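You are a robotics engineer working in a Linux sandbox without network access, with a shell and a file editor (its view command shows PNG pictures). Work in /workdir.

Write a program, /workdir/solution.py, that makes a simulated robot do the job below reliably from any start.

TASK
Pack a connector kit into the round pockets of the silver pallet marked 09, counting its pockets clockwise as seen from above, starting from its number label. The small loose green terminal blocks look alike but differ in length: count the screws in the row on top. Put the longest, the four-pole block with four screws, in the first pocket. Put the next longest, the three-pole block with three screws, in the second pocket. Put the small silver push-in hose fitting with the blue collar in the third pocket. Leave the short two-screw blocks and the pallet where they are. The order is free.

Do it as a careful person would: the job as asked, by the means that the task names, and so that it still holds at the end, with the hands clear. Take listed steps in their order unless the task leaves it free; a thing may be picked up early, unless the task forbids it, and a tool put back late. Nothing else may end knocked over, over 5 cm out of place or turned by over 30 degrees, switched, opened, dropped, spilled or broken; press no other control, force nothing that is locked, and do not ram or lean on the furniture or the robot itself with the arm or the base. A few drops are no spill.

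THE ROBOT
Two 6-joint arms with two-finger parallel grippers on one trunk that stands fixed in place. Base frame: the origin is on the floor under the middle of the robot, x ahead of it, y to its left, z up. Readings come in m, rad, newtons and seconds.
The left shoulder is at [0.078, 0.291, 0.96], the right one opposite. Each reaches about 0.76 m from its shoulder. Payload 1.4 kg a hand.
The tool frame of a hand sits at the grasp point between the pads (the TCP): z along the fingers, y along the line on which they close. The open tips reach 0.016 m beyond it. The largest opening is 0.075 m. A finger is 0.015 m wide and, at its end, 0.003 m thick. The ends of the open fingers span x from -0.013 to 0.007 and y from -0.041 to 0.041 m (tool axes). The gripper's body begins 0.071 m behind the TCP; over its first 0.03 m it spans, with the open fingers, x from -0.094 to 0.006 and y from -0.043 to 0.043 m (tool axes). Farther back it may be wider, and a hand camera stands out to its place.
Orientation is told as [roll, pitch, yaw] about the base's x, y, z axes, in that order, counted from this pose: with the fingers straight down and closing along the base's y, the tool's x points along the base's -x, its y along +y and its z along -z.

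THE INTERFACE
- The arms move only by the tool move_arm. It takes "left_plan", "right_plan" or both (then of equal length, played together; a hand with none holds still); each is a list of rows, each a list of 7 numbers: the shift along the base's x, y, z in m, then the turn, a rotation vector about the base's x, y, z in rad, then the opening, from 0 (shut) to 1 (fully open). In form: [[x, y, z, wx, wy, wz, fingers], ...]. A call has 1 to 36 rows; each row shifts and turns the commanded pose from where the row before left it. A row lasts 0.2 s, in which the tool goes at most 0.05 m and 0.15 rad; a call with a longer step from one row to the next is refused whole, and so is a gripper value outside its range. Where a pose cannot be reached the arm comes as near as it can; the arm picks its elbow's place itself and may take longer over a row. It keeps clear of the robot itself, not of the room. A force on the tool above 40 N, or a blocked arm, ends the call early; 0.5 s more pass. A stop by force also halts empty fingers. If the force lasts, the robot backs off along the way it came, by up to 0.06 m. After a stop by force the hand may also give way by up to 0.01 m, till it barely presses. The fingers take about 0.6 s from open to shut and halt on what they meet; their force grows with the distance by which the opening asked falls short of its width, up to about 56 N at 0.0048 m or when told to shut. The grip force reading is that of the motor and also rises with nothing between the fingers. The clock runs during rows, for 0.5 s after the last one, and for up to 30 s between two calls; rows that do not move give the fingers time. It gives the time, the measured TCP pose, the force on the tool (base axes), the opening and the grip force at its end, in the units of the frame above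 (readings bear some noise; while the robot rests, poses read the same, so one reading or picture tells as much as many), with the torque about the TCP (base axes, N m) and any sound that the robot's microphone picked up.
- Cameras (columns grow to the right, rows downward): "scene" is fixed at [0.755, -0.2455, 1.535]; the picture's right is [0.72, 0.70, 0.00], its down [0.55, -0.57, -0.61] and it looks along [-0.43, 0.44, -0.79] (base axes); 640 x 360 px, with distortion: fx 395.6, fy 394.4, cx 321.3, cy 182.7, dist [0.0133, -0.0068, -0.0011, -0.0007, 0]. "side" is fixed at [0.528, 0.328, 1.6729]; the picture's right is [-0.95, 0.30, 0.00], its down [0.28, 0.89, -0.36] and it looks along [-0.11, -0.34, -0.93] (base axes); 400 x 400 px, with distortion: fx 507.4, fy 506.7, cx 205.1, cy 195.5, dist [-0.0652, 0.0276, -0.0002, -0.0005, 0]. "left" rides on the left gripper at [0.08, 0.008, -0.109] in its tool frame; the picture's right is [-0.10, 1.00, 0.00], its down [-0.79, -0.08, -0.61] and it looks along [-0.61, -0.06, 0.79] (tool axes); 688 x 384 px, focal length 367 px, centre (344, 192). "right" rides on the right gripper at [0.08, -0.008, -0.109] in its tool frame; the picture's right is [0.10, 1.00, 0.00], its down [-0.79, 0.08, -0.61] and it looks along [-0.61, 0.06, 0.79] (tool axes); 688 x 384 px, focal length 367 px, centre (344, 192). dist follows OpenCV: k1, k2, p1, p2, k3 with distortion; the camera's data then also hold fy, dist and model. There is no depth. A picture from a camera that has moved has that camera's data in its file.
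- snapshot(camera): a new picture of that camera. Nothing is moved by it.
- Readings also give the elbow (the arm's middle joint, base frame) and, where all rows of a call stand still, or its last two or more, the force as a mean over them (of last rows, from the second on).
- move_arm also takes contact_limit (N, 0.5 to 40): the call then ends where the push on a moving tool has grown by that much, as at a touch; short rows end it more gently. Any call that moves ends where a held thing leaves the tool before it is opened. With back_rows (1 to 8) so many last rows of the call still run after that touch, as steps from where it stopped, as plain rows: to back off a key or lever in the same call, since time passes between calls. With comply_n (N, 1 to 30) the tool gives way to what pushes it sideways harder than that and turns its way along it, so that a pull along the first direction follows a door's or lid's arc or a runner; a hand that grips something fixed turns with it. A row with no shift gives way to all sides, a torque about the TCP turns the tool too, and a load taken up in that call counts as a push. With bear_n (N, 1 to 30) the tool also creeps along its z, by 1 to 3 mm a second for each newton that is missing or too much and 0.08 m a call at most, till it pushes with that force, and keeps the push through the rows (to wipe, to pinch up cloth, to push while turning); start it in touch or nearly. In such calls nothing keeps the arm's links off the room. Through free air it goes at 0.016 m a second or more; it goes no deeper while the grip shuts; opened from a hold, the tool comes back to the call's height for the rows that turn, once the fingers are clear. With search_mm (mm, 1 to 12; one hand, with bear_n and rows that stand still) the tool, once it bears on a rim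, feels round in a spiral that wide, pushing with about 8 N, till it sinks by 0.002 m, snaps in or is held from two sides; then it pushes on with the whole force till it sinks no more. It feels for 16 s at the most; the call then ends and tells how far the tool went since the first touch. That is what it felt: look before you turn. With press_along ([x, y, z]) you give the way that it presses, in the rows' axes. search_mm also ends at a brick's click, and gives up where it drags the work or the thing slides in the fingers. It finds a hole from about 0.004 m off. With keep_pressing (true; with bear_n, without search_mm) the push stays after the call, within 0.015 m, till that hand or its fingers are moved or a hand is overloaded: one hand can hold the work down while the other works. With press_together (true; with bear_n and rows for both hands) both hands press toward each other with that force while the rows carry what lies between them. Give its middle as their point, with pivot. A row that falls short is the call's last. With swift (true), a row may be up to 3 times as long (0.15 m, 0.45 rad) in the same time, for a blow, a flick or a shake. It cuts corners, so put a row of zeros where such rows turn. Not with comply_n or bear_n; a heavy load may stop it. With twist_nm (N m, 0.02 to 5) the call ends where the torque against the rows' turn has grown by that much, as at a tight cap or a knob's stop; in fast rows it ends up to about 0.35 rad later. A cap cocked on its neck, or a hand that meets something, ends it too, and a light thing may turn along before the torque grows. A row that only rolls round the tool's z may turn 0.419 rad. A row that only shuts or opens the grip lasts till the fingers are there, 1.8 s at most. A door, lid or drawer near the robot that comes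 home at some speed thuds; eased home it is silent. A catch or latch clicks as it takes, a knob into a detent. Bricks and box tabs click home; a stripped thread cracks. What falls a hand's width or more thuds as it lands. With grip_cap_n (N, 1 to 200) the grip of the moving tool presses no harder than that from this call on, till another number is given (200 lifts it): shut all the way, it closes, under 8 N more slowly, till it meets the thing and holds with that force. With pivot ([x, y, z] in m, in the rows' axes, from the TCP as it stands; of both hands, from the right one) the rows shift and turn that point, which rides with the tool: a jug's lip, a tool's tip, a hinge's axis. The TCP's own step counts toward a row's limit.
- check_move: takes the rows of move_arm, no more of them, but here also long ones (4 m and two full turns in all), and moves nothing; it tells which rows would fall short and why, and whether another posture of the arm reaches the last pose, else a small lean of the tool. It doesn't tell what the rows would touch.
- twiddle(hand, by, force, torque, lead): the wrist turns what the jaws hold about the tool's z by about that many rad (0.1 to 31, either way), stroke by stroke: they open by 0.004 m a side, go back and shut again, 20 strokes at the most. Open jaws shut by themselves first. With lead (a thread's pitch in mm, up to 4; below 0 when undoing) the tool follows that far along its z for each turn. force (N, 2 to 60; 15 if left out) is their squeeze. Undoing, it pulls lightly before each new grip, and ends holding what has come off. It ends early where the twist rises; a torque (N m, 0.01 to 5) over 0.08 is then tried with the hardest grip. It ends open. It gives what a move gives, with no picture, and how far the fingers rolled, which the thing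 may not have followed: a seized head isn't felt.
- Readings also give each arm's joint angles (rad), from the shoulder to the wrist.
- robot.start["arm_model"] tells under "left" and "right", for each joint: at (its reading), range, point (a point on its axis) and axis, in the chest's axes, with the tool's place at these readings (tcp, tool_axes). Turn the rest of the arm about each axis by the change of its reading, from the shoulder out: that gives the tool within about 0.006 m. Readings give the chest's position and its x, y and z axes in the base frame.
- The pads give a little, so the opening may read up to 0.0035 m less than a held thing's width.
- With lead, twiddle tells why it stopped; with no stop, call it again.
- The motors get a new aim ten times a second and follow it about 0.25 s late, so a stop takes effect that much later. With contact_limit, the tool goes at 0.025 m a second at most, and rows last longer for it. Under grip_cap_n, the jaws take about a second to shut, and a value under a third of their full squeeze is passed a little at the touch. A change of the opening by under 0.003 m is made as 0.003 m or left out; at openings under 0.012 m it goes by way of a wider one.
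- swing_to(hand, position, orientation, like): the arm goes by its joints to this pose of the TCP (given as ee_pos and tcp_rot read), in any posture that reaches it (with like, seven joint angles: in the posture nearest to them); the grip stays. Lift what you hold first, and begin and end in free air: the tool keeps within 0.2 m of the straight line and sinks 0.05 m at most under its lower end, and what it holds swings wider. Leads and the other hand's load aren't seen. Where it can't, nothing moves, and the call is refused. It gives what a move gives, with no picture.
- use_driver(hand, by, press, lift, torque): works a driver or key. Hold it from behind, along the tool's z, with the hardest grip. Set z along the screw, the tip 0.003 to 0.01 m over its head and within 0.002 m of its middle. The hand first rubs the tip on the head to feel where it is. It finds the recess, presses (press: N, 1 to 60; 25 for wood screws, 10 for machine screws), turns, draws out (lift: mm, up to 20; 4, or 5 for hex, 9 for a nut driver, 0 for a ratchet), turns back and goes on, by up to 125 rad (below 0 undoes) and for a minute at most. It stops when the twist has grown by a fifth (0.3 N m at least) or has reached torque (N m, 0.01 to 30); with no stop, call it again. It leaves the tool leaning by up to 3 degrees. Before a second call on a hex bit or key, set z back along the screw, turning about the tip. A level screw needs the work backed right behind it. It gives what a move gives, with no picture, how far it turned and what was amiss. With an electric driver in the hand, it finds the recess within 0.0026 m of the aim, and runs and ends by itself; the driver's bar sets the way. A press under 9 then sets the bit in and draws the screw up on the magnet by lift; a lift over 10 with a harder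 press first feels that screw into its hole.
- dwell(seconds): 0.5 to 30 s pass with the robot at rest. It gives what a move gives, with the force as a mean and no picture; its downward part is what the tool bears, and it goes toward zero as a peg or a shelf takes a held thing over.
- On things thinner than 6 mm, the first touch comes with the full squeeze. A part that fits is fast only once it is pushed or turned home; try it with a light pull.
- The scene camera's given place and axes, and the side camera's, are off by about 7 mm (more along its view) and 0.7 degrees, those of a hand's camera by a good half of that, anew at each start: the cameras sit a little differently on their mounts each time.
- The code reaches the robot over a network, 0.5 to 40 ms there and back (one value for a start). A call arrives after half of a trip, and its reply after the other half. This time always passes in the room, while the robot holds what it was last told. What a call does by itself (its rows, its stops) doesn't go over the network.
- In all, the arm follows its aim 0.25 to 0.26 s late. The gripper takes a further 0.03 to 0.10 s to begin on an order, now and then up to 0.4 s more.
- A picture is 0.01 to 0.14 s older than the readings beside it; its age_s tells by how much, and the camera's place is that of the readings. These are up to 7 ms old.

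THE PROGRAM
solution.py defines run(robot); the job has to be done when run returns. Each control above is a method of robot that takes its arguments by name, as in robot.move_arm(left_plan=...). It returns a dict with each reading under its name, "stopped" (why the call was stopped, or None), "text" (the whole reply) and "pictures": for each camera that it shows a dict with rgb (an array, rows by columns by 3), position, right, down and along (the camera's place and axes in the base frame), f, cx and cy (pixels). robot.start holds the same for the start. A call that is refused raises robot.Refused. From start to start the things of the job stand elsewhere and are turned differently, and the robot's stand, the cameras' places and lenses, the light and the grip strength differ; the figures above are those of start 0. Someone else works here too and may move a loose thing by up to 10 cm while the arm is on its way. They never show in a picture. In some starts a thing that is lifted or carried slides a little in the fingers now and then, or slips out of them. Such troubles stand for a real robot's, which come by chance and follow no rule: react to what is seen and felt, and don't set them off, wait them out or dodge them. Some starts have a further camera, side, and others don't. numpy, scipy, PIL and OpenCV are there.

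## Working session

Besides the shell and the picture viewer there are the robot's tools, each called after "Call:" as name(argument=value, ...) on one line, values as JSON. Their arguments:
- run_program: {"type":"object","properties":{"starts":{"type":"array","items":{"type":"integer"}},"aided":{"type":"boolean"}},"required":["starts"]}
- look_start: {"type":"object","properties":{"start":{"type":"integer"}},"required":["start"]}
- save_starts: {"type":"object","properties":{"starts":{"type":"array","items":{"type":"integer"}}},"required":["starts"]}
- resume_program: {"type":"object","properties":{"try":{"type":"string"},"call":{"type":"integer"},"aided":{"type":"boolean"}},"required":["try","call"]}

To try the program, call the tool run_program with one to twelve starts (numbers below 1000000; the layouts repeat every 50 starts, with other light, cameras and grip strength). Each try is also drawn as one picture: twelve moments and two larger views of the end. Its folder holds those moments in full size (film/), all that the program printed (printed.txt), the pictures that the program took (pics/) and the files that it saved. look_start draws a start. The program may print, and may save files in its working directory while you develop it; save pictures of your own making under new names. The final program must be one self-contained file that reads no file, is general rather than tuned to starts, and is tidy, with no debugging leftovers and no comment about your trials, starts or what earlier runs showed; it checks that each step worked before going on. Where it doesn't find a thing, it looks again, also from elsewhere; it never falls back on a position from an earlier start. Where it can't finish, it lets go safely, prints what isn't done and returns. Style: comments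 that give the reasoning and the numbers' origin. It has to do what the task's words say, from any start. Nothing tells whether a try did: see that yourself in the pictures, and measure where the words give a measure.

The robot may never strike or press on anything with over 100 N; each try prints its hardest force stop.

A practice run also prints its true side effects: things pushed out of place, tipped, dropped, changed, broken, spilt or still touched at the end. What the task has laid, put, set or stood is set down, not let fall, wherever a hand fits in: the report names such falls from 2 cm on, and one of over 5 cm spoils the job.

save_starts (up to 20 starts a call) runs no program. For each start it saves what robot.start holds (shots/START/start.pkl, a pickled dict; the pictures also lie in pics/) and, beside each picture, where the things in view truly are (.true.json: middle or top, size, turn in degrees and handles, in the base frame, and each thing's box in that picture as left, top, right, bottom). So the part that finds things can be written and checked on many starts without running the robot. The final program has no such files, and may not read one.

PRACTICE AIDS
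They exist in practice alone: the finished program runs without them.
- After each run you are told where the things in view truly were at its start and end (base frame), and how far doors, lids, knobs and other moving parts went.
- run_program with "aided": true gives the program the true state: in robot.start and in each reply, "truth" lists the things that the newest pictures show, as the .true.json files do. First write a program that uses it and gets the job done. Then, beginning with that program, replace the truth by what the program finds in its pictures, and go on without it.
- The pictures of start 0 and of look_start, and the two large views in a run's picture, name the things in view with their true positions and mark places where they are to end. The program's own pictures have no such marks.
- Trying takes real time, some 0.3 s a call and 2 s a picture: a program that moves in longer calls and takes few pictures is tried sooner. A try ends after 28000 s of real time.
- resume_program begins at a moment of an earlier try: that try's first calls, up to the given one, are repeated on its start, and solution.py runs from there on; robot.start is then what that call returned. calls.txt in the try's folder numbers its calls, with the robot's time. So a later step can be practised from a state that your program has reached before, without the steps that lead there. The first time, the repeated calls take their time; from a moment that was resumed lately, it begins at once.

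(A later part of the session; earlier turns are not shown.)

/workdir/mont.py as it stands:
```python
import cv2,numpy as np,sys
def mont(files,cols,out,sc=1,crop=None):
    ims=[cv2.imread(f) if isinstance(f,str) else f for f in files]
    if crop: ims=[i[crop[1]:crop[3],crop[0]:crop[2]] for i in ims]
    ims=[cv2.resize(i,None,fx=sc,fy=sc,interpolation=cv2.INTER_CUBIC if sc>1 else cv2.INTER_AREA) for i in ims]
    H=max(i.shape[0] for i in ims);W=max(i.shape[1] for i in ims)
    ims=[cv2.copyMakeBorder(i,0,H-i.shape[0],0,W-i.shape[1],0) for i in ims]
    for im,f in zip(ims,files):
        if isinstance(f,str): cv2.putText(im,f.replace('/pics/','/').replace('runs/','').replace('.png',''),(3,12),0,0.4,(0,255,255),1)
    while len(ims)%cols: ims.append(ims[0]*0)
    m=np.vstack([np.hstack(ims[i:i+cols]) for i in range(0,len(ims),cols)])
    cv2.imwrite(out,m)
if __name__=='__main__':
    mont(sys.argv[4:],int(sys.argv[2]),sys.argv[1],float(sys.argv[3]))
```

```bash
cd /workdir && cat src/e_arm.py src/f_world.py src/g_plan.py
```

```text
# --------------------------------------------------------------- moving an arm
# A pose is (x, y, z, yaw, pitch) of the true hand; see tool_axes().

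# Friction leaves each joint about this far behind its command, which is up to
# 12 mm at the fingers. On long ways the command leads by as much.
JOINT_LAG = np.array([0.007, 0.013, 0.011, 0.009, 0.007, 0.005])
ROW_TIME, MAX_ROWS, MAX_SHIFT, MAX_TURN = 0.2, 36, 0.045, 0.135  # a tenth inside the interface's limits
FAST, CARRYING, SLOW = 0.16, 0.10, 0.03  # top speeds in m/s
GRIP_FORCE = 25  # N; ample for parts of a few grams, and the pads barely give


class Setback(Exception):
    """A step didn't work; the job goes on from a fresh look."""


def raised(pose, height):
    return pose + [0, 0, height, 0, 0]


def eased(length, speed):
    """How much of a way lies behind after each row; the speed peaks at 1.5 times its mean."""
    time = np.linspace(0, 1, int(1.5 * length / (speed * ROW_TIME)) + 3)[1:]
    return (3 - 2 * time) * time**2


class Arm:
    def __init__(self, robot, belief, hand):
        self.robot, self.belief, self.hand = robot, belief, hand
        self.reply = robot.start
        self.aim = self.reading
        self.play = 0.0  # where the base joint stands within its backlash
        self.opening = 1.0
        self.sighted = False  # whether the camera's mount has been measured
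        self.reset_aim()

    @property
    def reading(self):
        axes = Rotation.from_euler("xyz", self.reply[f"{self.hand}_tcp_rot"]).as_matrix() @ DOWN
        return inverse(self.hand, np.array(self.reply[f"{self.hand}_ee_pos"]), axes)

    @property
    def gap(self):
        return self.reply[f"{self.hand}_finger_gap"]

    @property
    def q(self):
        return self.reading - [self.play, 0, 0, 0, 0, 0]

    @property
    def offsets(self):
        return self.belief[self.hand][:6]

    @property
    def pose(self):
        point, axes = forward(self.hand, self.q + self.offsets)
        yaw = np.arctan2(-axes[0, 1], axes[1, 1])
        fingers = rot_z(-yaw) @ axes[:, 2]
        return np.r_[point, yaw, np.arctan2(fingers[0], -fingers[2])]

    def joints_for(self, pose):
        q = inverse(self.hand, pose[:3], tool_axes(*pose[3:]), JOINT_LOW[2] + self.offsets[2])
        return np.clip(q - self.offsets, JOINT_LOW, JOINT_HIGH)

    def reaches(self, pose):
        point, axes = forward(self.hand, self.joints_for(pose) + self.offsets)
        return np.linalg.norm(point - pose[:3]) < 1e-4 and np.allclose(axes, tool_axes(*pose[3:]), atol=1e-3)

    def note(self, reply):
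        before, self.reply = self.reading, reply
        travel = self.reading - before
        self.play = np.clip(self.play + travel[0], -BASE_PLAY, BASE_PLAY)
        self.belief.drift(self.hand, travel)

    def reset_aim(self):
        """Rows shift a command that can't be read; this sets it to where the arm stands."""
        self.aim = self.reading
        place, orientation, joints = (np.array(self.reply[f"{self.hand}_{name}"]).tolist()
                                      for name in ("ee_pos", "tcp_rot", "joint angles"))
        with contextlib.suppress(self.robot.Refused):
            self.note(self.robot.swing_to(hand=self.hand, position=place, orientation=orientation, like=joints))

    def send(self, aims, **options):
        """Commands these joint angles, one row after the other."""
        frames = [forward(self.hand, q) for q in (self.aim, *aims)]
        rows = []
        for (point, axes), (next_point, next_axes) in zip(frames, frames[1:]):
            step = np.r_[next_point - point, rotvec(next_axes @ axes.T)]
            pieces = 1 + int(max(np.linalg.norm(step[:3]) / MAX_SHIFT, np.linalg.norm(step[3:]) / MAX_TURN))
            rows += [[*(step / pieces).tolist(), self.opening]] * pieces
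        for first in range(0, len(rows), MAX_ROWS):
            self.note(self.robot.move_arm(**{f"{self.hand}_plan": rows[first:first + MAX_ROWS]}, **options))
            trouble = self.reply["stopped"] or ("out of reach" in self.reply["text"] and "out of reach")
            if trouble:
                self.reset_aim()
                raise Setback(f"the {self.hand} arm was stopped: {trouble}")
        self.aim = aims[-1]

    def follow(self, poses, speed):
        """Goes along straight pieces through these poses; it ends some 3 mm off, at worst 10."""
        poses = np.array([self.pose, *poses])
        # A radian of turn takes as long as 0.25 m of way.
        marks = np.r_[0, np.cumsum(np.linalg.norm(np.diff(poses, axis=0) * [1, 1, 1, 0.25, 0.25], axis=1))]
        way = eased(marks[-1], speed) * marks[-1]
        aims, last, lead = [], self.q, self.aim - self.q
        for pose in np.array([np.interp(way, marks, column) for column in poses.T]).T:
            goal = self.joints_for(pose)
            # The lead swings over within some 3 mrad after a joint turns round.
            lead = np.clip(lead + 10 * (goal - last), -JOINT_LAG, JOINT_LAG)
            aims.append(goal + lead)
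            last = goal
        self.send(aims + aims[-1:])

    def shift(self, step):
        """Shifts the command and keeps its turn. Friction may swallow such a step, but never adds to it."""
        point, axes = forward(self.hand, self.aim)
        aims = [inverse(self.hand, point + share * step, axes, STRAIGHT_ELBOW + 0.1)
                for share in eased(np.linalg.norm(step), SLOW)]
        self.send(aims + aims[-1:])

    def approach(self, pose):
        self.shift(pose[:3] - self.pose[:3])

    def lower_to(self, pose, tolerance):
        """Goes down by what is lacking, until the hand is at pose or rests on something."""
        idle = 0.0  # command that gave no motion, and so only presses
        for _ in range(4):
            lack = self.pose[2] - pose[2]
            if lack < tolerance or idle > 0.005:
                break
            self.approach(pose)
            idle = idle + lack if self.pose[2] - pose[2] > 0.7 * lack else 0.0
        # With 3 mm less lead, friction holds the hand still while the fingers move.
        self.shift(UP * (idle + 0.003))

    def set_gap(self, gap):
        """Moves only the fingers; the rows give them time, as they may begin 0.5 s late."""
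        opening = min(gap / FULL_GAP, 1.0)
        if opening != self.opening:
            self.opening = opening
            self.send([self.aim] * 3, grip_cap_n=GRIP_FORCE)

    def snapshot(self):
        picture = self.robot.snapshot(camera=self.hand)["pictures"][self.hand]
        return View(self.hand, picture, self.play, self.gap)


# --------------------------------------------------- what is known of the bench

MAP_CELL = 0.005
CAMERA_RADIUS = 0.013  # of the hand camera's housing


def hand_points(gap):
    """Points that span the fingers and the gripper's body, in the tool frame, as specified."""
    edges = 1e-3 * np.array([[6.5, 1.5, 15.8], [-5, 1.5, 15.8], [6.5, 6, 0], [-18, 6, 0], [6.5, 12, -20],
                             [-15, 12, -20], [-36, 6, -20], [6.5, 20, -40], [-25, 20, -40], [-55, 6, -40]])
    body = [[x, y, -0.071] for x in np.linspace(-0.094, 0.006, 5) for y in np.linspace(-0.043, 0.043, 5)]
    return np.vstack([*both_fingers(edges, gap), body])


class World:
    def __init__(self, belief):
        self.belief = belief
        self.parts = []
        self.bare = np.zeros([len(np.arange(*limits, MAP_CELL)) for limits in WORK_AREA.T[::-1]], bool)

    @property
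    def pallet(self):
        return self.belief["pallet"]

    def pocket(self, name):
        return place_points(np.r_[POCKETS[KIT[name]], 0], self.pallet, POCKET_FLOOR)

    def is_packed(self, part):
        off_centre = np.linalg.norm(part.pose[:2] - self.pocket(part.shape.name)[:2])
        return part.floor == POCKET_FLOOR and off_centre + part.radius < POCKET_RADIUS + 0.001

    def best(self, name):
        """The likeliest part of that name: a packed one, else one that was seen well."""
        parts = [part for part in self.parts if part.shape.name == name]
        return min(parts, default=None, key=lambda part: (not self.is_packed(part), not part.whole, part.distance))

    def take_in(self, view):
        """Brings the list of parts up to date for all that this view shows; gives those it shows."""
        camera = self.belief.camera(view)
        clear = camera.clear_field()
        seen = [part for blob in find_blobs(camera) if blob.alone and (part := identify(camera, blob, self.pallet))]
        for old in list(self.parts):
            new = min(seen, default=None, key=lambda part: np.linalg.norm(part.middle - old.middle))
            apart = np.inf if new is None else np.linalg.norm(new.middle - old.middle)
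            if apart < 0.01 + 0.03 * max(old.distance, new.distance if new else 0):
                if old.whole and not new.is_sure and (old.distance < new.distance or not new.whole):
                    seen.remove(new)
                else:
                    self.parts.remove(old)
            else:
                in_view = sample(clear, camera.project(old.middle + box([-0.012] * 3, [0.012] * 3))).min() > 0.5
                on_the_way = camera.hit(camera.project(old.middle), PALLET_TOP)
                behind_pallet = old.floor == BENCH_Z and floor_at(self.pallet, on_the_way) > BENCH_Z
                if in_view and not behind_pallet and np.linalg.norm(old.middle - camera.place) < old.distance + 0.15:
                    self.parts.remove(old)
        self.parts += seen
        self.map_bench(camera, [part for part in seen if part.shape.name in KIT and part.floor == BENCH_Z])
        return seen

    def map_bench(self, camera, parts):
        """Bare bench is what can be reached from round these parts without crossing an edge."""
        smooth = np.hypot(*edge_directions(camera.view.gray, 1.5)) < 0.45
        smooth = cv2.erode(np.uint8(smooth * camera.clear_field()), None)
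        labels = cv2.connectedComponents(smooth, connectivity=4)[1]
        for part in parts:
            pixels = camera.project(place_points(circle(0.03, 24), part.pose, BENCH_Z))
            around = map_coordinates(labels, pixels.T[::-1], order=0)
            if np.count_nonzero(around) >= 8:
                region = labels == np.bincount(around[around > 0]).argmax()
                self.bare |= top_view(camera, np.float32(region), BENCH_Z, MAP_CELL) > 0.5

    def free_spots(self, part):
        """Places for setting that part down: 45 mm inside the bare bench, and clear of all else."""
        room = cv2.distanceTransform(np.uint8(self.bare), cv2.DIST_L2, 5) * MAP_CELL
        spots = WORK_AREA[0] + 3 * MAP_CELL * np.argwhere(room[::3, ::3] >= 0.045)[:, ::-1]
        return spots[self.ground(spots, 0.055, part) == BENCH_Z]

    def ground(self, points, margin, without=None):
        """The height of what lies under each point, with all things widened by margin."""
        local = seen_from(self.pallet, points)
        on_pallet = ((local > PALLET_FOOT[0] - margin) & (local < PALLET_FOOT[1] + margin)).all(1)
        height = np.where(on_pallet, PALLET_TOP, BENCH_Z)
        height[np.linalg.norm(local[:, None] - POCKETS, axis=2).min(1) < POCKET_RADIUS - margin] = POCKET_FLOOR
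        for part in self.parts:
            if part is not without:
                near = np.linalg.norm(points[:, :2] - part.pose[:2], axis=1) < part.radius + margin
                height[near] = np.maximum(height[near], part.floor + part.shape.size[2])
        return height

    def clearance(self, hand, pose, gap, margin, without=None, load=None):
        """How high the hand, its camera and what it holds are above the things under them."""
        axes = tool_axes(*pose[3:])
        camera = axes @ (MOUNT[hand][0] + self.belief[hand][6:9])
        points = [hand_points(gap) @ axes.T, camera + circle(CAMERA_RADIUS, 6) - UP * CAMERA_RADIUS]
        if load is not None:
            points.append(load @ rot_z(pose[3]).T)
        points = pose[:3] + np.vstack(points)
        return (points[:, 2] - self.ground(points, margin, without)).min()

    def route(self, arm, goal, height, load=None):
        """The straight way to goal, raised wherever it would pass lower than height over something."""
        start = arm.pose
        poses = np.linspace(start, goal, int(np.linalg.norm((goal - start) * [1, 1, 1, 0.2, 0.2]) / 0.008) + 2)
        needed = np.array([pose[2] + height - self.clearance(arm.hand, pose, arm.gap, 0.015, load=load)
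                           for pose in poses])
        # Ramps of 45 degrees lead up to each high stretch and down from it.
        apart = np.linalg.norm(poses[:, None, :2] - poses[None, :, :2], axis=2)
        poses[:, 2] = np.maximum(poses[:, 2], (needed - apart).max(1))
        return [*poses, goal]


# ------------------------------------------------------------ planning a move
# The hand keeps its pitch from picking to setting down, so the part stays level.
# Far places need a steep lean, which brings the camera down near the bench; a
# part that one arm can't take all the way is passed on over a free spot.

PAD_MIDDLE = np.array([0.0005, 0.0, 0.0095])  # tool frame: middle of the pads' stretch beside a part
TIP = np.array([0.0065, 0.0, 0.0158])  # tool frame: the fingers' lowest corner
TIP_HEIGHT = 0.005  # over the floor at a grip, so that the fingers stay above a pocket's 4 mm rim
FINGER_ROOM = 0.009  # beside a part, to each side, while going down
LET_GO = 0.008  # how much wider than a part the fingers open to let it go
HOVER = 0.028  # over a grip: the tips clear the 20 mm fitting
EASY_PITCH = np.radians(20)  # here the wedge-shaped fingers point straight down
MOVE_COST = 3.0  # of one pick and put; as much as leaning 26 degrees off the easy pitch


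@dataclass(frozen=True)
class Grip:
    """How a part sits in a hand."""
    hand: str
    pitch: float
    twist: float  # the hand's yaw less the part's
    width: float
    ahead: float  # of the TCP, the part's middle
    height: float  # of the TCP over the part's underside

    def pose(self, place, yaw):
        """The hand's pose that has the middle of the part's underside at place."""
        return np.r_[place + rot_z(yaw) @ [-self.ahead, 0, self.height], yaw, self.pitch]

    def pose_at(self, part):
        return self.pose(part.place, wrap(part.pose[2] + self.twist))

    def load(self, part):
        """The underside of the held part, from the TCP."""
        return circle(part.radius, 6) + [self.ahead, 0, -self.height]


@dataclass
class Move:
    cost: float
    grip: Grip
    place: np.ndarray  # where the part is set down: on the bench or in its pocket
    yaw: float  # of the hand there


def grips(hand, part):
    """All ways to grip a part, with their costs, the easiest first."""
    toward = heading(hand, part.pose)
    depth, width, tall = part.shape.size
    if part.is_round:
        ways = [(toward + swing - part.pose[2], width, 0.0) for swing in np.radians(np.arange(-45, 46, 15))]
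    else:
        # A part that is taken askew turns into line, or is held by two edges. Across the pins is the last resort.
        ways = [(quarter * np.pi / 2 + skew,
                 (depth, width)[quarter % 2 - 1] * np.cos(skew) + (width, depth)[quarter % 2 - 1] * abs(np.sin(skew)),
                 4.0 * (quarter % 2) + (skew / np.radians(12)) ** 2)
                for quarter in range(4) for skew in np.radians(np.arange(-20, 21, 5))]
    # The tips have to get under the axis of a fitting that lies.
    tips = tall / 4 if part.shape.name == "fitting" and part.shape.fallen else TIP_HEIGHT
    options = []
    for twist, span, cost in ways:
        swing = abs(wrap(part.pose[2] + twist - toward))
        if swing < np.radians(75):
            for pitch in np.radians(np.arange(8, 58, 2)):
                axes = tool_axes(0, pitch)
                grip = Grip(hand, pitch, twist, span, (axes @ PAD_MIDDLE)[0], tips - (axes @ TIP)[2])
                options.append((MOVE_COST + cost + ((pitch - EASY_PITCH) / np.radians(15)) ** 2 + 0.2 * swing**2, grip))
    return sorted(options, key=lambda option: option[0])


class Planner:
    def __init__(self, world, arms):
        self.world, self.arms = world, arms

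    def fits(self, grip, pose, part, gap):
        """Whether the arm reaches pose from above, with 4 mm in hand, and touches nothing there."""
        arm, away = self.arms[grip.hand], heading(grip.hand, pose)
        beyond = pose + [0.004 * np.cos(away), 0.004 * np.sin(away), 0, 0, 0]
        return (arm.reaches(beyond) and arm.reaches(raised(pose, HOVER))
                and self.world.clearance(grip.hand, pose, gap, 0.005, without=part) > 0)

    def set_down_yaw(self, grip, part, place):
        """A yaw at which the hand can set the part down at place, or None."""
        # On the bench, the part is left turned so that it suits both arms.
        wish = np.mean([heading(hand, place) for hand in (HANDS if place[2] == BENCH_Z else [grip.hand])])
        yaws = wish + np.radians(sorted(range(-40, 41, 10), key=abs))
        return next((yaw for yaw in yaws if self.fits(grip, grip.pose(place, yaw), part, grip.width + LET_GO)), None)

    def single(self, hand, part, place):
        """The easiest move of that hand, or None."""
        hopeless = set()
        for cost, grip in grips(hand, part):
            if grip.pitch not in hopeless and self.fits(grip, grip.pose_at(part), part, grip.width + 2 * FINGER_ROOM):
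                yaw = self.set_down_yaw(grip, part, place)
                if yaw is not None:
                    return Move(cost, grip, place, yaw)
                hopeless.add(grip.pitch)
        return None

    def relay(self, hand, part, pocket):
        """The move to a free spot from which the other hand can finish, with the cost of both."""
        other, = set(HANDS) - {hand}

        def effort(spot):  # within 0.5 m of an arm's root, the reach costs nothing
            strain = sum(max(reach(hand, spot) - 0.5, 0) ** 2 for hand in HANDS)
            return 100 * strain + np.linalg.norm(spot - part.pose[:2])

        for spot in sorted(self.world.free_spots(part), key=effort)[:40:4]:
            first = self.single(hand, part, np.r_[spot, BENCH_Z])
            if first:
                before = part.pose, part.floor
                part.pose, part.floor = np.r_[spot, first.yaw - first.grip.twist], BENCH_Z
                second = self.single(other, part, pocket)
                part.pose, part.floor = before
                if second:
                    return replace(first, cost=first.cost + second.cost)
        return None

    def best(self, part, hands):
        pocket = self.world.pocket(part.shape.name)
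        moves = [move for hand in hands if (move := self.single(hand, part, pocket))]
        if all(move.cost > 2 * MOVE_COST for move in moves):
            moves += [move for hand in hands if (move := self.relay(hand, part, pocket))]
        return min(moves, default=None, key=lambda move: move.cost)
```

```bash
cd /workdir && cat src/h_job.py src/z_dev.py
```

```text
# --------------------------------------------------------------------- the job

SIGHT = np.array([-0.40, 0.0, 0.9165])  # tool frame: from the camera to what shows just beyond the fingertips
# Points to look at in a search, for the left arm; the right one has them mirrored.
# A view takes in some 0.2 m ahead and 0.6 m across.
SEARCH_POINTS = [(0.52, 0.14), (0.64, 0.14), (0.56, -0.02), (0.44, 0.08), (0.56, 0.30), (0.70, 0.24), (0.44, 0.28)]
MAX_STEPS = 24  # a kit takes at most six moves; the rest is for setbacks


class GiveUp(Exception):
    """The job can't be finished."""


class Job:
    def __init__(self, robot):
        self.belief = Belief()
        self.world = World(self.belief)
        self.arms = {hand: Arm(robot, self.belief, hand) for hand in HANDS}
        self.planner = Planner(self.world, self.arms)
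        self.parked = set()
        self.held = None  # (part, grip) while a hand holds something

    # ---- getting about

    def travel(self, arm, goal, height=0.025):
        if self.held:
            part, grip = self.held
            arm.follow(self.world.route(arm, goal, 0.012, grip.load(part)), CARRYING)
        else:
            arm.follow(self.world.route(arm, goal, height), FAST)

    def park(self, hand):
        """Takes a hand high and to its own side, out of the other arm's way."""
        if hand not in self.parked:
            self.travel(self.arms[hand], np.array([0.30, 0.47 * SIDE[hand], 1.0, 0.6 * SIDE[hand], 0.2]))
            self.parked.add(hand)

    def use(self, hand):
        """Only one arm is out at a time."""
        for other in set(HANDS) - {hand}:
            self.park(other)
        self.parked.discard(hand)
        return self.arms[hand]

    def look(self, hand, point, distance, swing=0.0):
        """A view of point, as steep as the arm's reach allows, and from farther off if need be."""
        arm = self.use(hand)
        yaw = heading(hand, point) + swing
        for away, pitch in itertools.product(distance * 1.1 ** np.arange(12), np.radians(np.arange(6, 43, 3))):
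            pose = np.r_[point - tool_axes(yaw, pitch) @ (MOUNT[hand][0] + away * SIGHT), yaw, pitch]
            if arm.reaches(pose) and self.world.clearance(hand, pose, FULL_GAP, 0.015) > 0.025:
                break
        self.travel(arm, pose)
        if not self.held:
            arm.set_gap(FULL_GAP)
        view = arm.snapshot()
        if not arm.sighted:
            arm.sighted = sight_fingers(self.belief, view)
        return view

    def search_views(self, hands, z, distance):
        """Each arm looks at a few points in its turn; the second round is from another angle."""
        for swing, points, hand in itertools.product((0.0, 0.4), (SEARCH_POINTS[:3], SEARCH_POINTS[3:]), hands):
            for x, y in points:
                yield self.look(hand, np.array([x, y * SIDE[hand], z]), distance, swing * SIDE[hand])

    # ---- finding things

    def look_at_pallet(self, hand, distance, swing=0.0):
        return self.look(hand, np.r_[self.world.pallet[:2], PALLET_TOP], distance, swing)

    def adopt_pallet(self, view):
        """Takes the pallet from this view, if three rims and the label are plain to see."""
        trial = copy.deepcopy(self.belief)
        trial.restart("pallet", guess_pallet(trial.camera(view)))
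        if sight_pallet(trial, view) < 80:
            return False
        evidence = label_evidence(trial.camera(view), trial["pallet"])
        if abs(evidence) < 0.25:
            return False
        trial.mean[trial.SLOTS["pallet"][2]] += np.pi * (evidence < 0)
        self.belief.mean, self.belief.cov = trial.mean, trial.cov
        return True

    def find_pallet(self):
        for view in self.search_views(HANDS, PALLET_TOP, 0.42):
            for swing in (0.0, 0.3):
                guess = guess_pallet(self.belief.camera(view))
                view = self.look(view.hand, np.r_[guess[:2], PALLET_TOP], 0.33, swing)
                if self.adopt_pallet(view):
                    return
        raise GiveUp("the pallet was not found")

    def survey_pallet(self, hand, distance=0.27, swing=0.0):
        """Measures the pallet, seeks it anew if it isn't where it was, and notes the parts in view."""
        view = self.look_at_pallet(hand, distance, swing)
        if not sight_pallet(self.belief, view) and not self.adopt_pallet(view):
            self.find_pallet()
            view = self.look_at_pallet(hand, distance, swing)
            sight_pallet(self.belief, view)
        self.world.take_in(view)

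    def calibrate(self, hand):
        """Views of the pallet from several sides give the arm's errors to about a millimetre."""
        for distance, swing in ((0.34, 0.0), (0.27, 0.45), (0.27, -0.45), (0.22, 0.0)):
            view = self.look_at_pallet(hand, distance, swing)
            if sight_pallet(self.belief, view):
                self.world.take_in(view)

    def find_part(self, name):
        """Looks over the bench, from one place after the other, until such a part shows."""
        for view in self.search_views(HANDS[::-1], BENCH_Z, 0.33):
            sight_pallet(self.belief, view)
            self.world.take_in(view)
            if self.world.best(name):
                return
        raise GiveUp(f"the {name} was not found")

    def examine(self, hand, part):
        """Confirms a part close up and measures it from two sides; gives it as seen now."""
        name, measured = part.shape.name, None
        for swing in (0.35, -0.35, 0.0, 0.7):
            view = self.look(hand, part.middle, 0.20, swing * SIDE[hand])
            sight_pallet(self.belief, view)
            if part is measured and sight_part(self.belief, view, part):
                return part
            seen = self.world.take_in(view)
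            part = self.world.best(name)
            if part is None:
                break
            if part in seen and part.is_sure:
                measured = part
                self.belief.restart("part", part.pose)
                sight_part(self.belief, view, part)
        if part:
            self.world.parts.remove(part)
        raise Setback(f"the {name} is not where it was")

    # ---- handling parts

    def pick(self, part, grip):
        """Goes down in stages, each aimed by a fresh picture, and lifts the part."""
        arm, name = self.arms[grip.hand], part.shape.name
        arm.set_gap(grip.width + 2 * FINGER_ROOM)
        self.travel(arm, raised(grip.pose_at(part), HOVER), 0.010)
        for stage, height in enumerate((0.016, 0.007, 0.001)):
            # Lower down, the fingers and the things behind may hide the part.
            if not sight_part(self.belief, arm.snapshot(), part) and stage == 0:
                raise Setback(f"the {name} is not where it was")
            arm.approach(raised(grip.pose_at(part), height))
        arm.lower_to(grip.pose_at(part), 0.0015)
        pose = arm.pose
        if (abs(seen_from(pose[[0, 1, 3]], grip.pose_at(part))) > 0.005).any() or pose[2] > grip.pose_at(part)[2] + 0.004:
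            raise Setback(f"the hand did not get to the {name}")
        self.world.parts.remove(part)
        self.held = part, replace(grip, ahead=seen_from(pose[[0, 1, 3]], part.pose)[0], height=pose[2] - part.floor)
        arm.set_gap(0.0)
        self.check_hold()
        arm.follow([raised(arm.pose, 0.014)], SLOW)
        self.check_hold()

    def is_holding(self):
        part, grip = self.held
        # The pads give by up to 3.5 mm, and a part taken askew narrows as it turns into line.
        return min(part.shape.size[:2]) - 0.005 < self.arms[grip.hand].gap < grip.width + 0.004

    def check_hold(self):
        if not self.is_holding():
            raise Setback(f"the {self.held[0].shape.name} is not in the fingers")

    def put(self, move):
        """Carries the held part low to its place, and sets it down there."""
        part, grip = self.held
        arm, place = self.arms[grip.hand], move.place
        self.travel(arm, raised(grip.pose(place, move.yaw), 0.018))
        self.check_hold()
        if place[2] == POCKET_FLOOR:
            # From so low the far rims show as black bands, so nothing dark is masked.
            if not sight_pallet(self.belief, arm.snapshot(), Camera.clear_field):
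                if not sight_pallet(self.belief, self.look_at_pallet(grip.hand, 0.20)):
                    raise Setback("the pallet is not where it was")
            place = self.world.pocket(part.shape.name)
        self.set_down(grip.pose(place, move.yaw))

    def set_down(self, pose):
        arm = self.arms[self.held[1].hand]
        if arm.pose[2] > pose[2] + 0.03:
            self.travel(arm, raised(pose, 0.018))
        # The arm is soft: aiming 1 mm too low only makes sure that the part stands before it is let go.
        for height in (0.010, 0.004, -0.001):
            arm.approach(raised(pose, height))
        arm.lower_to(pose, 0.003)
        self.release()

    def release(self):
        """Opens a little, notes where the part should now be, and leaves upward."""
        part, grip = self.held
        arm = self.arms[grip.hand]
        self.held = None
        pose = arm.pose
        part.pose = np.r_[place_points(np.array([grip.ahead, 0, 0]), pose[[0, 1, 3]])[:2], pose[3] - grip.twist]
        part.floor, part.whole = floor_at(self.world.pallet, part.pose), False
        self.world.parts.append(part)
        arm.set_gap(grip.width + LET_GO)
        arm.follow([raised(arm.pose, HOVER)], SLOW)

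    def recover(self):
        """After a setback: puts back what is still held, and gets the hand up and clear."""
        if self.held:
            part, grip = self.held
            arm = self.arms[grip.hand]
            with contextlib.suppress(Setback):
                arm.send([arm.aim] * 3)  # time for the fingers to shut, if they are empty
                if self.is_holding():
                    self.travel(arm, raised(grip.pose_at(part), 0.014))
                    self.set_down(grip.pose_at(part))
            if self.held:
                self.release()
        for hand in set(HANDS) - self.parked:
            self.arms[hand].follow([raised(self.arms[hand].pose, HOVER)], SLOW)

    # ---- the whole

    def missing(self):
        """Parts not seen in their pockets. Far pockets come first: the camera would hang over the near ones."""
        names = [name for name in KIT if not ((part := self.world.best(name)) and self.world.is_packed(part))]
        return sorted(names, key=lambda name: -min(reach(hand, self.world.pocket(name)) for hand in HANDS))

    def step(self):
        """Takes one part to its pocket, or to where the other hand can take it."""
        for name in self.missing():
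            if not self.world.best(name):
                self.find_part(name)
        for name in self.missing():
            part = self.world.best(name)
            move = part and self.planner.best(part, HANDS)
            if move:
                return self.transfer(part, move.grip.hand)
        raise GiveUp("no arm has a clear way to what is left")

    def transfer(self, part, hand):
        part = self.examine(hand, part)
        move = None if self.world.is_packed(part) else self.planner.best(part, [hand])
        if move:
            self.pick(part, move.grip)
            self.put(move)
            if move.place[2] == POCKET_FLOOR:
                view = self.look(hand, part.middle, 0.20)
                sight_pallet(self.belief, view)
                self.world.take_in(view)

    def all_in_place(self):
        """A last look at the whole pallet, in case something was moved meanwhile."""
        self.survey_pallet(min(HANDS, key=lambda hand: reach(hand, self.world.pallet)))
        return not self.missing()

    def pack(self):
        self.find_pallet()
        for hand in HANDS:
            self.calibrate(hand)
        for _ in range(MAX_STEPS):
            try:
                if self.missing():
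                    self.step()
                elif self.all_in_place():
                    return
            except Setback as setback:
                print(f"Setback: {setback}.")
                self.recover()
        raise GiveUp("too many setbacks")


def run(robot):
    job = Job(robot)
    try:
        job.pack()
        print("The kit is packed.")
    except (GiveUp, Setback) as reason:
        print(f"Not done, as {reason}: {', '.join(job.missing())}.")
    for hand in HANDS:
        job.park(hand)


# ---- DEV
import pickle, time as _time, traceback
np.set_printoptions(precision=1, suppress=True, linewidth=170)
_LOG = []; _TXT = []; _S = {}; _CALLS = []
def _say(*a): _TXT.append(f"{_S.get('t',0):6.1f} " + ' '.join(str(x) for x in a))
def _wrap(owner, name, after):
    old = owner[name] if isinstance(owner, dict) else getattr(owner, name)
    def new(*a, **k):
        r = old(*a, **k); after(r, *a, **k); return r
    if isinstance(owner, dict): owner[name] = new
    else: setattr(owner, name, new)
def _pp(p): return f"{p.shape.name[:3]}{'F'*p.shape.fallen}{'' if p.whole else '?'}({p.pose[0]*1e3:.0f},{p.pose[1]*1e3:.0f},{np.degrees(wrap(p.pose[2])):.0f}°,{p.floor*1e3-780:.0f},d{p.distance*100:.0f})"
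def _fo(r, *a): _S['fo'] = f"{r[1]:.0f}/{r[2]} s={r[0].surprise if r[0] else -1:.1f}"
_wrap(globals(), 'fit_outline', _fo)
_wrap(globals(), 'sight_fingers', lambda r, b, v: _say(' fingers', r, _S['fo'], b[v.hand][6:]*1e3))
_wrap(globals(), 'sight_pallet', lambda r, b, v, *a: _say(' pallet', bool(r), _S['fo'], b['pallet']*[1e3,1e3,57.3]) if not _S['fo'].startswith('0/0') else None)
_wrap(globals(), 'label_evidence', lambda r, *a: _say(f' label {r:.2f}'))
_wrap(Fit, 'solve', lambda r, f, *a: _S.update(fit=(f, r)))
def _rel(b, v, p):
    pt, ax = forward(v.hand, v.q + b[v.hand][:6]); yaw = np.arctan2(-ax[0,1], ax[1,1])
    return np.r_[seen_from(np.r_[pt[:2], yaw], b['part']), pt[2]-p.floor]*1e3
def _sp(r, b, v, p):
    f, e = _S['fit']; _say(' part', r, f"s={f.surprise:.1f} e={np.median(abs(e)):.2f} n={len(e)} bias={f.values[21]:.1f}", _pp(p), 'rel', _rel(b, v, p))
_wrap(globals(), 'sight_part', _sp)
_wrap(World, 'take_in', lambda r, w, v: _say(' seen', *map(_pp, r), '| kept', *[_pp(p) for p in w.parts if p not in r]))
_wrap(Planner, 'best', lambda m, s, p, hs: _say('PLAN', _pp(p), hs, m and (m.grip.hand, f'cost {m.cost:.1f} pitch {np.degrees(m.grip.pitch):.0f} twist {np.degrees(wrap(m.grip.twist)):.0f}', m.place*1e3)))
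_wrap(Arm, 'follow', lambda r, a, ps, sp: _say(a.hand[0], 'to', ps[-1]*[1e3,1e3,1e3,57.3,57.3], 'err', (a.pose-ps[-1])*[1e3,1e3,1e3,57.3,57.3]))
_wrap(Arm, 'approach', lambda r, a, p: _say(a.hand[0], '  app', p[:3]*1e3, 'err', np.r_[seen_from(p[[0,1,3]], a.pose), a.pose[2]-p[2]]*1e3))
_wrap(Arm, 'lower_to', lambda r, a, p, t: _say(a.hand[0], '  LOW', p[:3]*1e3, 'err', np.r_[seen_from(p[[0,1,3]], a.pose), a.pose[2]-p[2]]*1e3, np.degrees(a.pose[3:]-p[3:])))
_wrap(Job, 'recover', lambda r, j: _say('RECOVERED'))
_wrap(Arm, 'set_gap', lambda r, a, g: _say(a.hand[0], f'gap {g*1e3:.1f} -> {a.gap*1e3:.1f} z {a.pose[2]*1e3:.1f}') if g < .07 else None)
def _snap(v, a):
    _LOG.append(dict(n=_S['n'], hand=a.hand, play=a.play, gap=a.gap, mean=a.belief.mean.copy(), cov=a.belief.cov.copy(), truth=_S.get('truth')))
    _say(f"SNAP {_S['n']} {a.hand}", *[f"{t['name'][:4]}{np.array(t['centre'])*1e3}" for t in _S.get('truth') or [] if 'centre' in t and t['name'][:4] in ('four','thre','push')])
_wrap(Arm, 'snapshot', _snap)
class _Robot:
    def __init__(s, r): s.r = r; s.start = r.start; s.Refused = r.Refused; _S['n'] = 0
    def __getattr__(s, k):
        def f(**kw):
            _S['n'] += 1; r = getattr(s.r, k)(**kw); _S['t'] = r.get('t', _S.get('t', 0)); _S['truth'] = r.get('truth')
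            _CALLS.append((k, kw, {a: b for a, b in r.items() if a not in ('pictures',)}))
            if r.get('stopped') or 'out of reach' in r['text']: _say('STOP', r['stopped'], [l for l in r['text'].split('\n') if 'reach' in l or 'sound' in l])
            elif 'sound' in r['text']: _say('SOUND', [l for l in r['text'].split('\n') if 'sound' in l])
            return r
        return f
_run = run
def run(robot):
    t0 = _time.process_time()
    try: (globals().get('experiment') or _run)(_Robot(robot))
    except Exception: print(traceback.format_exc()[-900:])
    open('log.txt', 'w').write('\n'.join(_TXT) + '\n'); pickle.dump(_LOG, open('log.pkl', 'wb')); pickle.dump(_CALLS, open('calls.pkl', 'wb'))
    print(f"t={_S.get('t')} calls={_S['n']} pics={len(_LOG)} cpu={_time.process_time()-t0:.0f}")
```

```bash
cd /workdir && ls runs | tail -30; cat replay.py ed.py; cat runs/011_start1/log.txt | cut -c1-260 | tail -90
```

```text
003_start0
004_start22
004_start9
005_start9
006_start0
006_start14
006_start21
006_start3
007_start0
008_start0
009_start4
009_start7
010_start0
010_start15
010_start17
011_start1
011_start17
011_start2
011_start25
011_start3
011_start4
011_start5
011_start6
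012_start2
013_start2
import sys,pickle,time,json
from lib import *
import lib
from mont import mont
np.set_printoptions(precision=1,suppress=True,linewidth=170)
def truepallet(T):
    t=T['conveyor pallet'];y=np.radians(t['yaw']);return np.r_[np.array(t['centre'][:2])+rot_z(y)[:2,:2]@[-.002,.0073],y]
def pe(a,b): return np.r_[(a-b)[:2]*1e3,np.degrees(wrap(a[2]-b[2],np.pi))]
def spy():
    o=lib.fit_outline
    def f(*a):
        r=o(*a);spy.last=r;return r
    lib.fit_outline=f
spy()
def last():
    f,h,n=spy.last;return f'{h:.0f}/{n} s={f.surprise if f else -1:.1f}'
import glob,os
def pics(run): return [f for f in sorted(glob.glob(f'runs/{run}/pics/*.png')) if not os.path.basename(f).startswith('000_')]
def picof(run,n):
    L=pickle.load(open(f'runs/{run}/log.pkl','rb'));i=[l['n'] for l in L].index(n);return pics(run)[i],L[i]
def load(run,n):
    f,l=picof(run,n);j=json.load(open(f[:-4]+'.json'))
    return f,l,j
def state(run,n):
    f,l,j=load(run,n);j['rgb']=cv2.imread(f)[...,::-1].copy()
    for k in ('position','right','down','along'): j[k]=np.array(j[k])
    b=Belief();b.mean=l['mean'].copy();b.cov=l['cov'].copy()
    return b,View(l['hand'],j,l['play'],l['gap']),l
def draw(run,n,fit,outline,out):
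    im=cv2.resize(cv2.imread(picof(run,n)[0]),None,fx=2,fy=2,interpolation=cv2.INTER_CUBIC)
    for p in fit.evaluate(outline)[0]: cv2.circle(im,tuple(((p+.25)*2).round().clip(-9999,9999).astype(int).tolist()),2,(0,0,255),-1)
    cv2.imwrite(out,im)
def held(run): 
    return [l['n'] for l in pickle.load(open(f'runs/{run}/log.pkl','rb')) if l['gap']<.0215 and l['gap']>.005]
def sub(f,a,b):
    f='/workdir/src/'+f
    s=open(f).read(); assert s.count(a)==1,(f,a,s.count(a)); open(f,'w').write(s.replace(a,b))
def between(f,a,z,b):
    f='/workdir/src/'+f
    s=open(f).read(); assert s.count(a)==1,(f,a,s.count(a)); i=s.index(a); j=s.index(z,i) if z else len(s); open(f,'w').write(s[:i]+b+s[j:])
 161.2  seen | kept two(677,-127,0°,0,d20) thr(603,-39,0°,0,d25) two(835,102,45°,0,d36) fit(577,-265,105°,0,d35)
 163.5 l to [532.9 161.3 947.  -15.4  18. ] err [ 3.3 -1.8  1.7  0.1  0.7]
 163.5 SNAP 87 left four[680. 178. 818.] thre[596. -40. 787.] push[ 577. -267.  790.]
 163.5  pallet True 100/100 s=0.9 [640.7 229.8  11.8]
 163.5  seen fou?(686,180,-15°,31,d33) | kept two(677,-127,0°,0,d20) thr(603,-39,0°,0,d25) two(835,102,45°,0,d36) fit(577,-265,105°,0,d35)
 163.5 PLAN thr(603,-39,0°,0,d25) ('left', 'right') ('left', 'cost 5.4 pitch 42 twist -5', array([618.7, 164.8, 811. ]))
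 167.3 l to [559.6 -38.2 846.3 -11.9  36. ] err [-0.  -0.6  2.   0.1  0.2]
 167.3 SNAP 89 left four[680. 178. 818.] thre[554. -80. 787.] push[ 577. -267.  790.]
 167.3  seen thr(563,-82,-5°,0,d18) | kept two(677,-127,0°,0,d20) two(835,102,45°,0,d36) fit(577,-265,105°,0,d35) fou?(686,180,-15°,31,d33)
 167.3  part True s=0.2 e=0.12 n=24 bias=0.1 thr(562,-82,-4°,0,d18) rel [ 12.  -41.4  68.4]
 170.4 l to [534.2 -52.5 848.5 -57.3  33. ] err [ 0.3 -0.6  1.5 -0.1  0.1]
 170.4 SNAP 91 left four[680. 178. 818.] thre[ 530. -104.  787.] push[ 577. -267.  790.]
 170.4  part False s=23.5 e=1.03 n=24 bias=-2.0 thr(562,-82,-4°,0,d18) rel [39.7  8.5 70. ]
 170.4  seen thr(536,-109,-5°,0,d21) | kept two(677,-127,0°,0,d20) two(835,102,45°,0,d36) fit(577,-265,105°,0,d35) fou?(686,180,-15°,31,d33)
 170.4  part True s=0.4 e=0.21 n=24 bias=0.3 thr(536,-108,-5°,0,d21) rel [ 48.  -27.9  70. ]
 172.5 l to [503.2 -90.6 850.5 -40.6  30. ] err [-0.1 -0.5  1.5 -0.2 -0.1]
 172.5 SNAP 93 left four[680. 178. 818.] thre[ 530. -104.  787.] push[ 577. -267.  790.]
 172.5  part True s=1.9 e=0.17 n=24 bias=0.0 thr(536,-106,-4°,0,d21) rel [35.6 10.8 71.5]
 172.5 PLAN thr(536,-106,-4°,0,d21) ['left'] ('left', 'cost 5.0 pitch 40 twist -5', array([618.8, 164.6, 811. ]))
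 175.1 l gap 34.8 -> 36.4 z 848.2
 177.4 l to [ 530.7 -105.3  829.3   -9.    40. ] err [-1.1 -0.3  1.5  0.1  0. ]
 177.4 SNAP 96 left four[680. 178. 818.] thre[ 530. -104.  787.] push[ 577. -267.  790.]
 177.4  part True s=2.1 e=0.22 n=24 bias=-0.5 thr(536,-105,-3°,0,d21) rel [ 6.2  1.7 49.6]
 179.2 l   app [ 530.3 -104.1  817.3] err [-0.7 -1.8  0.6]
 179.2 SNAP 98 left four[680. 178. 818.] thre[ 530. -104.  787.] push[ 577. -267.  790.]
 179.2  part True s=1.4 e=0.19 n=24 bias=-0.6 thr(536,-105,-3°,0,d21) rel [ 6.6  2.  37.4]
 180.8 l   app [ 530.4 -104.1  808.3] err [-1.1 -2.1  2.1]
 180.8 SNAP 100 left four[680. 178. 818.] thre[ 530. -104.  787.] push[ 577. -267.  790.]
 180.8  part True s=1.1 e=0.20 n=24 bias=-0.7 thr(536,-105,-3°,0,d21) rel [ 7.3  2.4 30.3]
 182.3 l   app [ 530.6 -104.3  802.3] err [-0.5 -1.2 -0.1]
 183.5 l   LOW [ 530.6 -104.3  801.3] err [-0.5 -1.1  0.9] [-1.2  0.2]
 185.4 l gap 0.0 -> 14.4 z 802.0
 187.6 l to [ 530.  -105.2  816.    -9.2   40.2] err [ 0.1  0.4 -2.  -0.  -0.5]
 193.0 l to [612.8 166.  851.1 -13.6  40. ] err [ 0.1  0.1 -0.3 -0.2 -0.4]
 193.0 SNAP 106 left four[680. 178. 818.] thre[610. 165. 838.] push[ 577. -267.  790.]
 193.0  pallet True 74/91 s=1.7 [641.  229.5  11.7]
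 194.7 l   app [613.  165.9 843.1] err [1.  0.8 8.7]
 196.4 l   app [613.  165.9 837.1] err [3.1 1.1 9.1]
 198.1 l   app [613.  165.9 832.1] err [0.8 1.2 0.5]
 199.3 l   LOW [613.  165.9 833.1] err [ 0.6  1.  -0.6] [-0.2  1. ]
 200.6 l gap 24.8 -> 24.5 z 832.4
 203.1 l to [613.6 166.8 860.4 -13.8  41. ] err [-0.  -1.2 -1.7 -0.3 -0.4]
 205.0 l to [589.  164.4 885.  -13.5  24. ] err [ 0.3  0.1  1.4 -0.  -0.1]
 207.2 SNAP 115 left four[680. 178. 818.] thre[618. 163. 819.] push[ 577. -267.  790.]
 207.2  pallet True 57/58 s=0.7 [641.1 229.5  11.7]
 207.2  seen thr(620,165,170°,31,d20) fit(780,-173,10°,0,d50) | kept two(677,-127,0°,0,d20) two(835,102,45°,0,d36) fit(577,-265,105°,0,d35)
 213.2 l to [ 300.   470.  1000.    34.4   11.5] err [ 0.9 -1.1  3.2 -0.3  0.3]
 218.1 r to [ 449.5 -156.   966.    19.2    6. ] err [-1.7 -0.5  0.9 -0.2 -0.4]
 218.1 SNAP 118 right four[680. 178. 818.] thre[618. 163. 819.] push[ 577. -267.  790.]
 218.1  pallet True 27/36 s=1.7 [641.1 229.5  11.7]
 218.1  seen | kept two(677,-127,0°,0,d20) two(835,102,45°,0,d36) fit(577,-265,105°,0,d35) thr(620,165,170°,31,d20) fit(780,-173,10°,0,d50)
 220.3 r to [ 532.9 -161.3  947.    15.4   18. ] err [ 1.3 -1.7  2.5 -0.1  0.7]
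 220.3 SNAP 120 right four[680. 178. 818.] thre[618. 163. 819.] push[ 577. -267.  790.]
 220.3  pallet True 61/80 s=1.4 [641.  229.2  11.7]
 220.3  seen two(685,180,105°,31,d50) fou?(771,222,-165°,0,d59) | kept two(677,-127,0°,0,d20) two(835,102,45°,0,d36) fit(577,-265,105°,0,d35) thr(620,165,170°,31,d20) fit(780,-173,10°,0,d50)
 220.3 PLAN fou?(771,222,-165°,0,d59) ('left', 'right') None
 220.3 PLAN fit(577,-265,105°,0,d35) ('left', 'right') ('right', 'cost 6.0 pitch 20 twist -101', array([525.,  -0., 780.]))
 224.5 r to [ 564.4 -252.7  861.7  -16.1   12. ] err [-2.3 -2.3  0.8  0.1 -0.2]
 224.5 SNAP 122 right four[680. 178. 818.] thre[618. 163. 819.] push[ 577. -267.  790.]
 224.5  seen two(677,-129,0°,0,d29) fit(578,-265,-140°,0,d20) | kept two(835,102,45°,0,d36) thr(620,165,170°,31,d20) fit(780,-173,10°,0,d50) two(685,180,105°,31,d50) fou?(771,222,-165°,0,d59)
 224.5  part True s=0.5 e=0.10 n=24 bias=0.4 fit(578,-265,-140°,0,d20) rel [18.7 -6.  82.7]
 227.4 r to [ 560.6 -264.   861.7   23.9   12. ] err [-4.9 -1.7 -2.6 -0.2 -1. ]
 227.4 SNAP 124 right four[680. 178. 818.] thre[618. 163. 819.] push[ 577. -267.  790.]
 227.4  part True s=1.3 e=0.12 n=24 bias=0.4 fit(578,-264,-140°,0,d20) rel [21.1 -8.7 79. ]
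 227.4 PLAN fit(578,-264,-140°,0,d20) ['right'] ('right', 'cost 6.0 pitch 20 twist 144', array([525.,  -0., 780.]))
 230.2 r gap 30.4 -> 30.2 z 858.6
 232.1 r to [ 575.1 -264.7  830.1    3.9   20. ] err [-2.   1.5 -2.2  0.4 -0.2]
 232.1 SNAP 127 right four[680. 178. 818.] thre[618. 163. 819.] push[ 577. -267.  790.]
 232.1  part True s=2.5 e=0.16 n=24 bias=0.1 fit(578,-264,-140°,0,d20) rel [ 4.9 -1.4 47.9]
 233.7 r   app [ 575.  -263.8  818.1] err [2.5 0.3 8.9]
 233.7 SNAP 129 right four[680. 178. 818.] thre[618. 163. 819.] push[ 577. -267.  790.]
 233.7  part True s=1.3 e=0.12 n=24 bias=0.2 fit(578,-263,-140°,0,d20) rel [ 0.2 -0.7 47.4]
 235.7 r   app [ 574.9 -263.5  809.1] err [ 1.5 -0.1  5.5]
 235.7 SNAP 131 right four[680. 178. 818.] thre[618. 163. 819.] push[ 577. -267.  790.]
 235.7  part True s=0.9 e=0.13 n=24 bias=-0.3 fit(578,-263,-139°,0,d20) rel [ 1.5 -0.3 34.9]
 237.2 r   app [ 575.  -263.5  803.1] err [ 0.9 -0.4  1.2]
 238.4 r   app [ 575.  -263.5  802.1] err [ 0.  -0.4 -0.5]
 239.5 r   LOW [ 575.  -263.5  802.1] err [-0.4 -0.4 -0.8] [-0.2  1.6]
 241.2 r gap 0.0 -> 12.6 z 800.7
 242.9 r to [ 573.4 -264.3  814.7    4.1   21.3] err [-2.6 -1.  -2.8 -0.1 -0.3]
 248.1 r to [521.9  -0.  819.2  -0.   20. ] err [-1.4 -1.5  1.   0.2 -0.2]
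 249.6 r   app [521.9  -0.  811.2] err [-1.   0.6  1.8]
 250.9 r   app [521.9  -0.  805.2] err [0.2 1.3 1.6]
 252.2 r   app [521.9  -0.  800.2] err [1.4 2.  3.3]
 253.4 r   LOW [521.9  -0.  801.2] err [1.5 2.1 2.4] [0.2 0.3]
 254.7 r gap 20.4 -> 20.9 z 803.6
 257.2 r to [523.4   2.1 831.6   0.2  20.3] err [-3.5 -3.4 -9.6  0.  -0.7]
 257.2 PLAN fou?(771,222,-165°,0,d59) ('left', 'right') None
 257.2 PLAN fit(780,-173,10°,0,d50) ('left', 'right') None
 265.0 r to [ 300.  -470.  1000.   -34.4   11.5] err [-0.6  0.  -0.3  0.2 -0.4]
```

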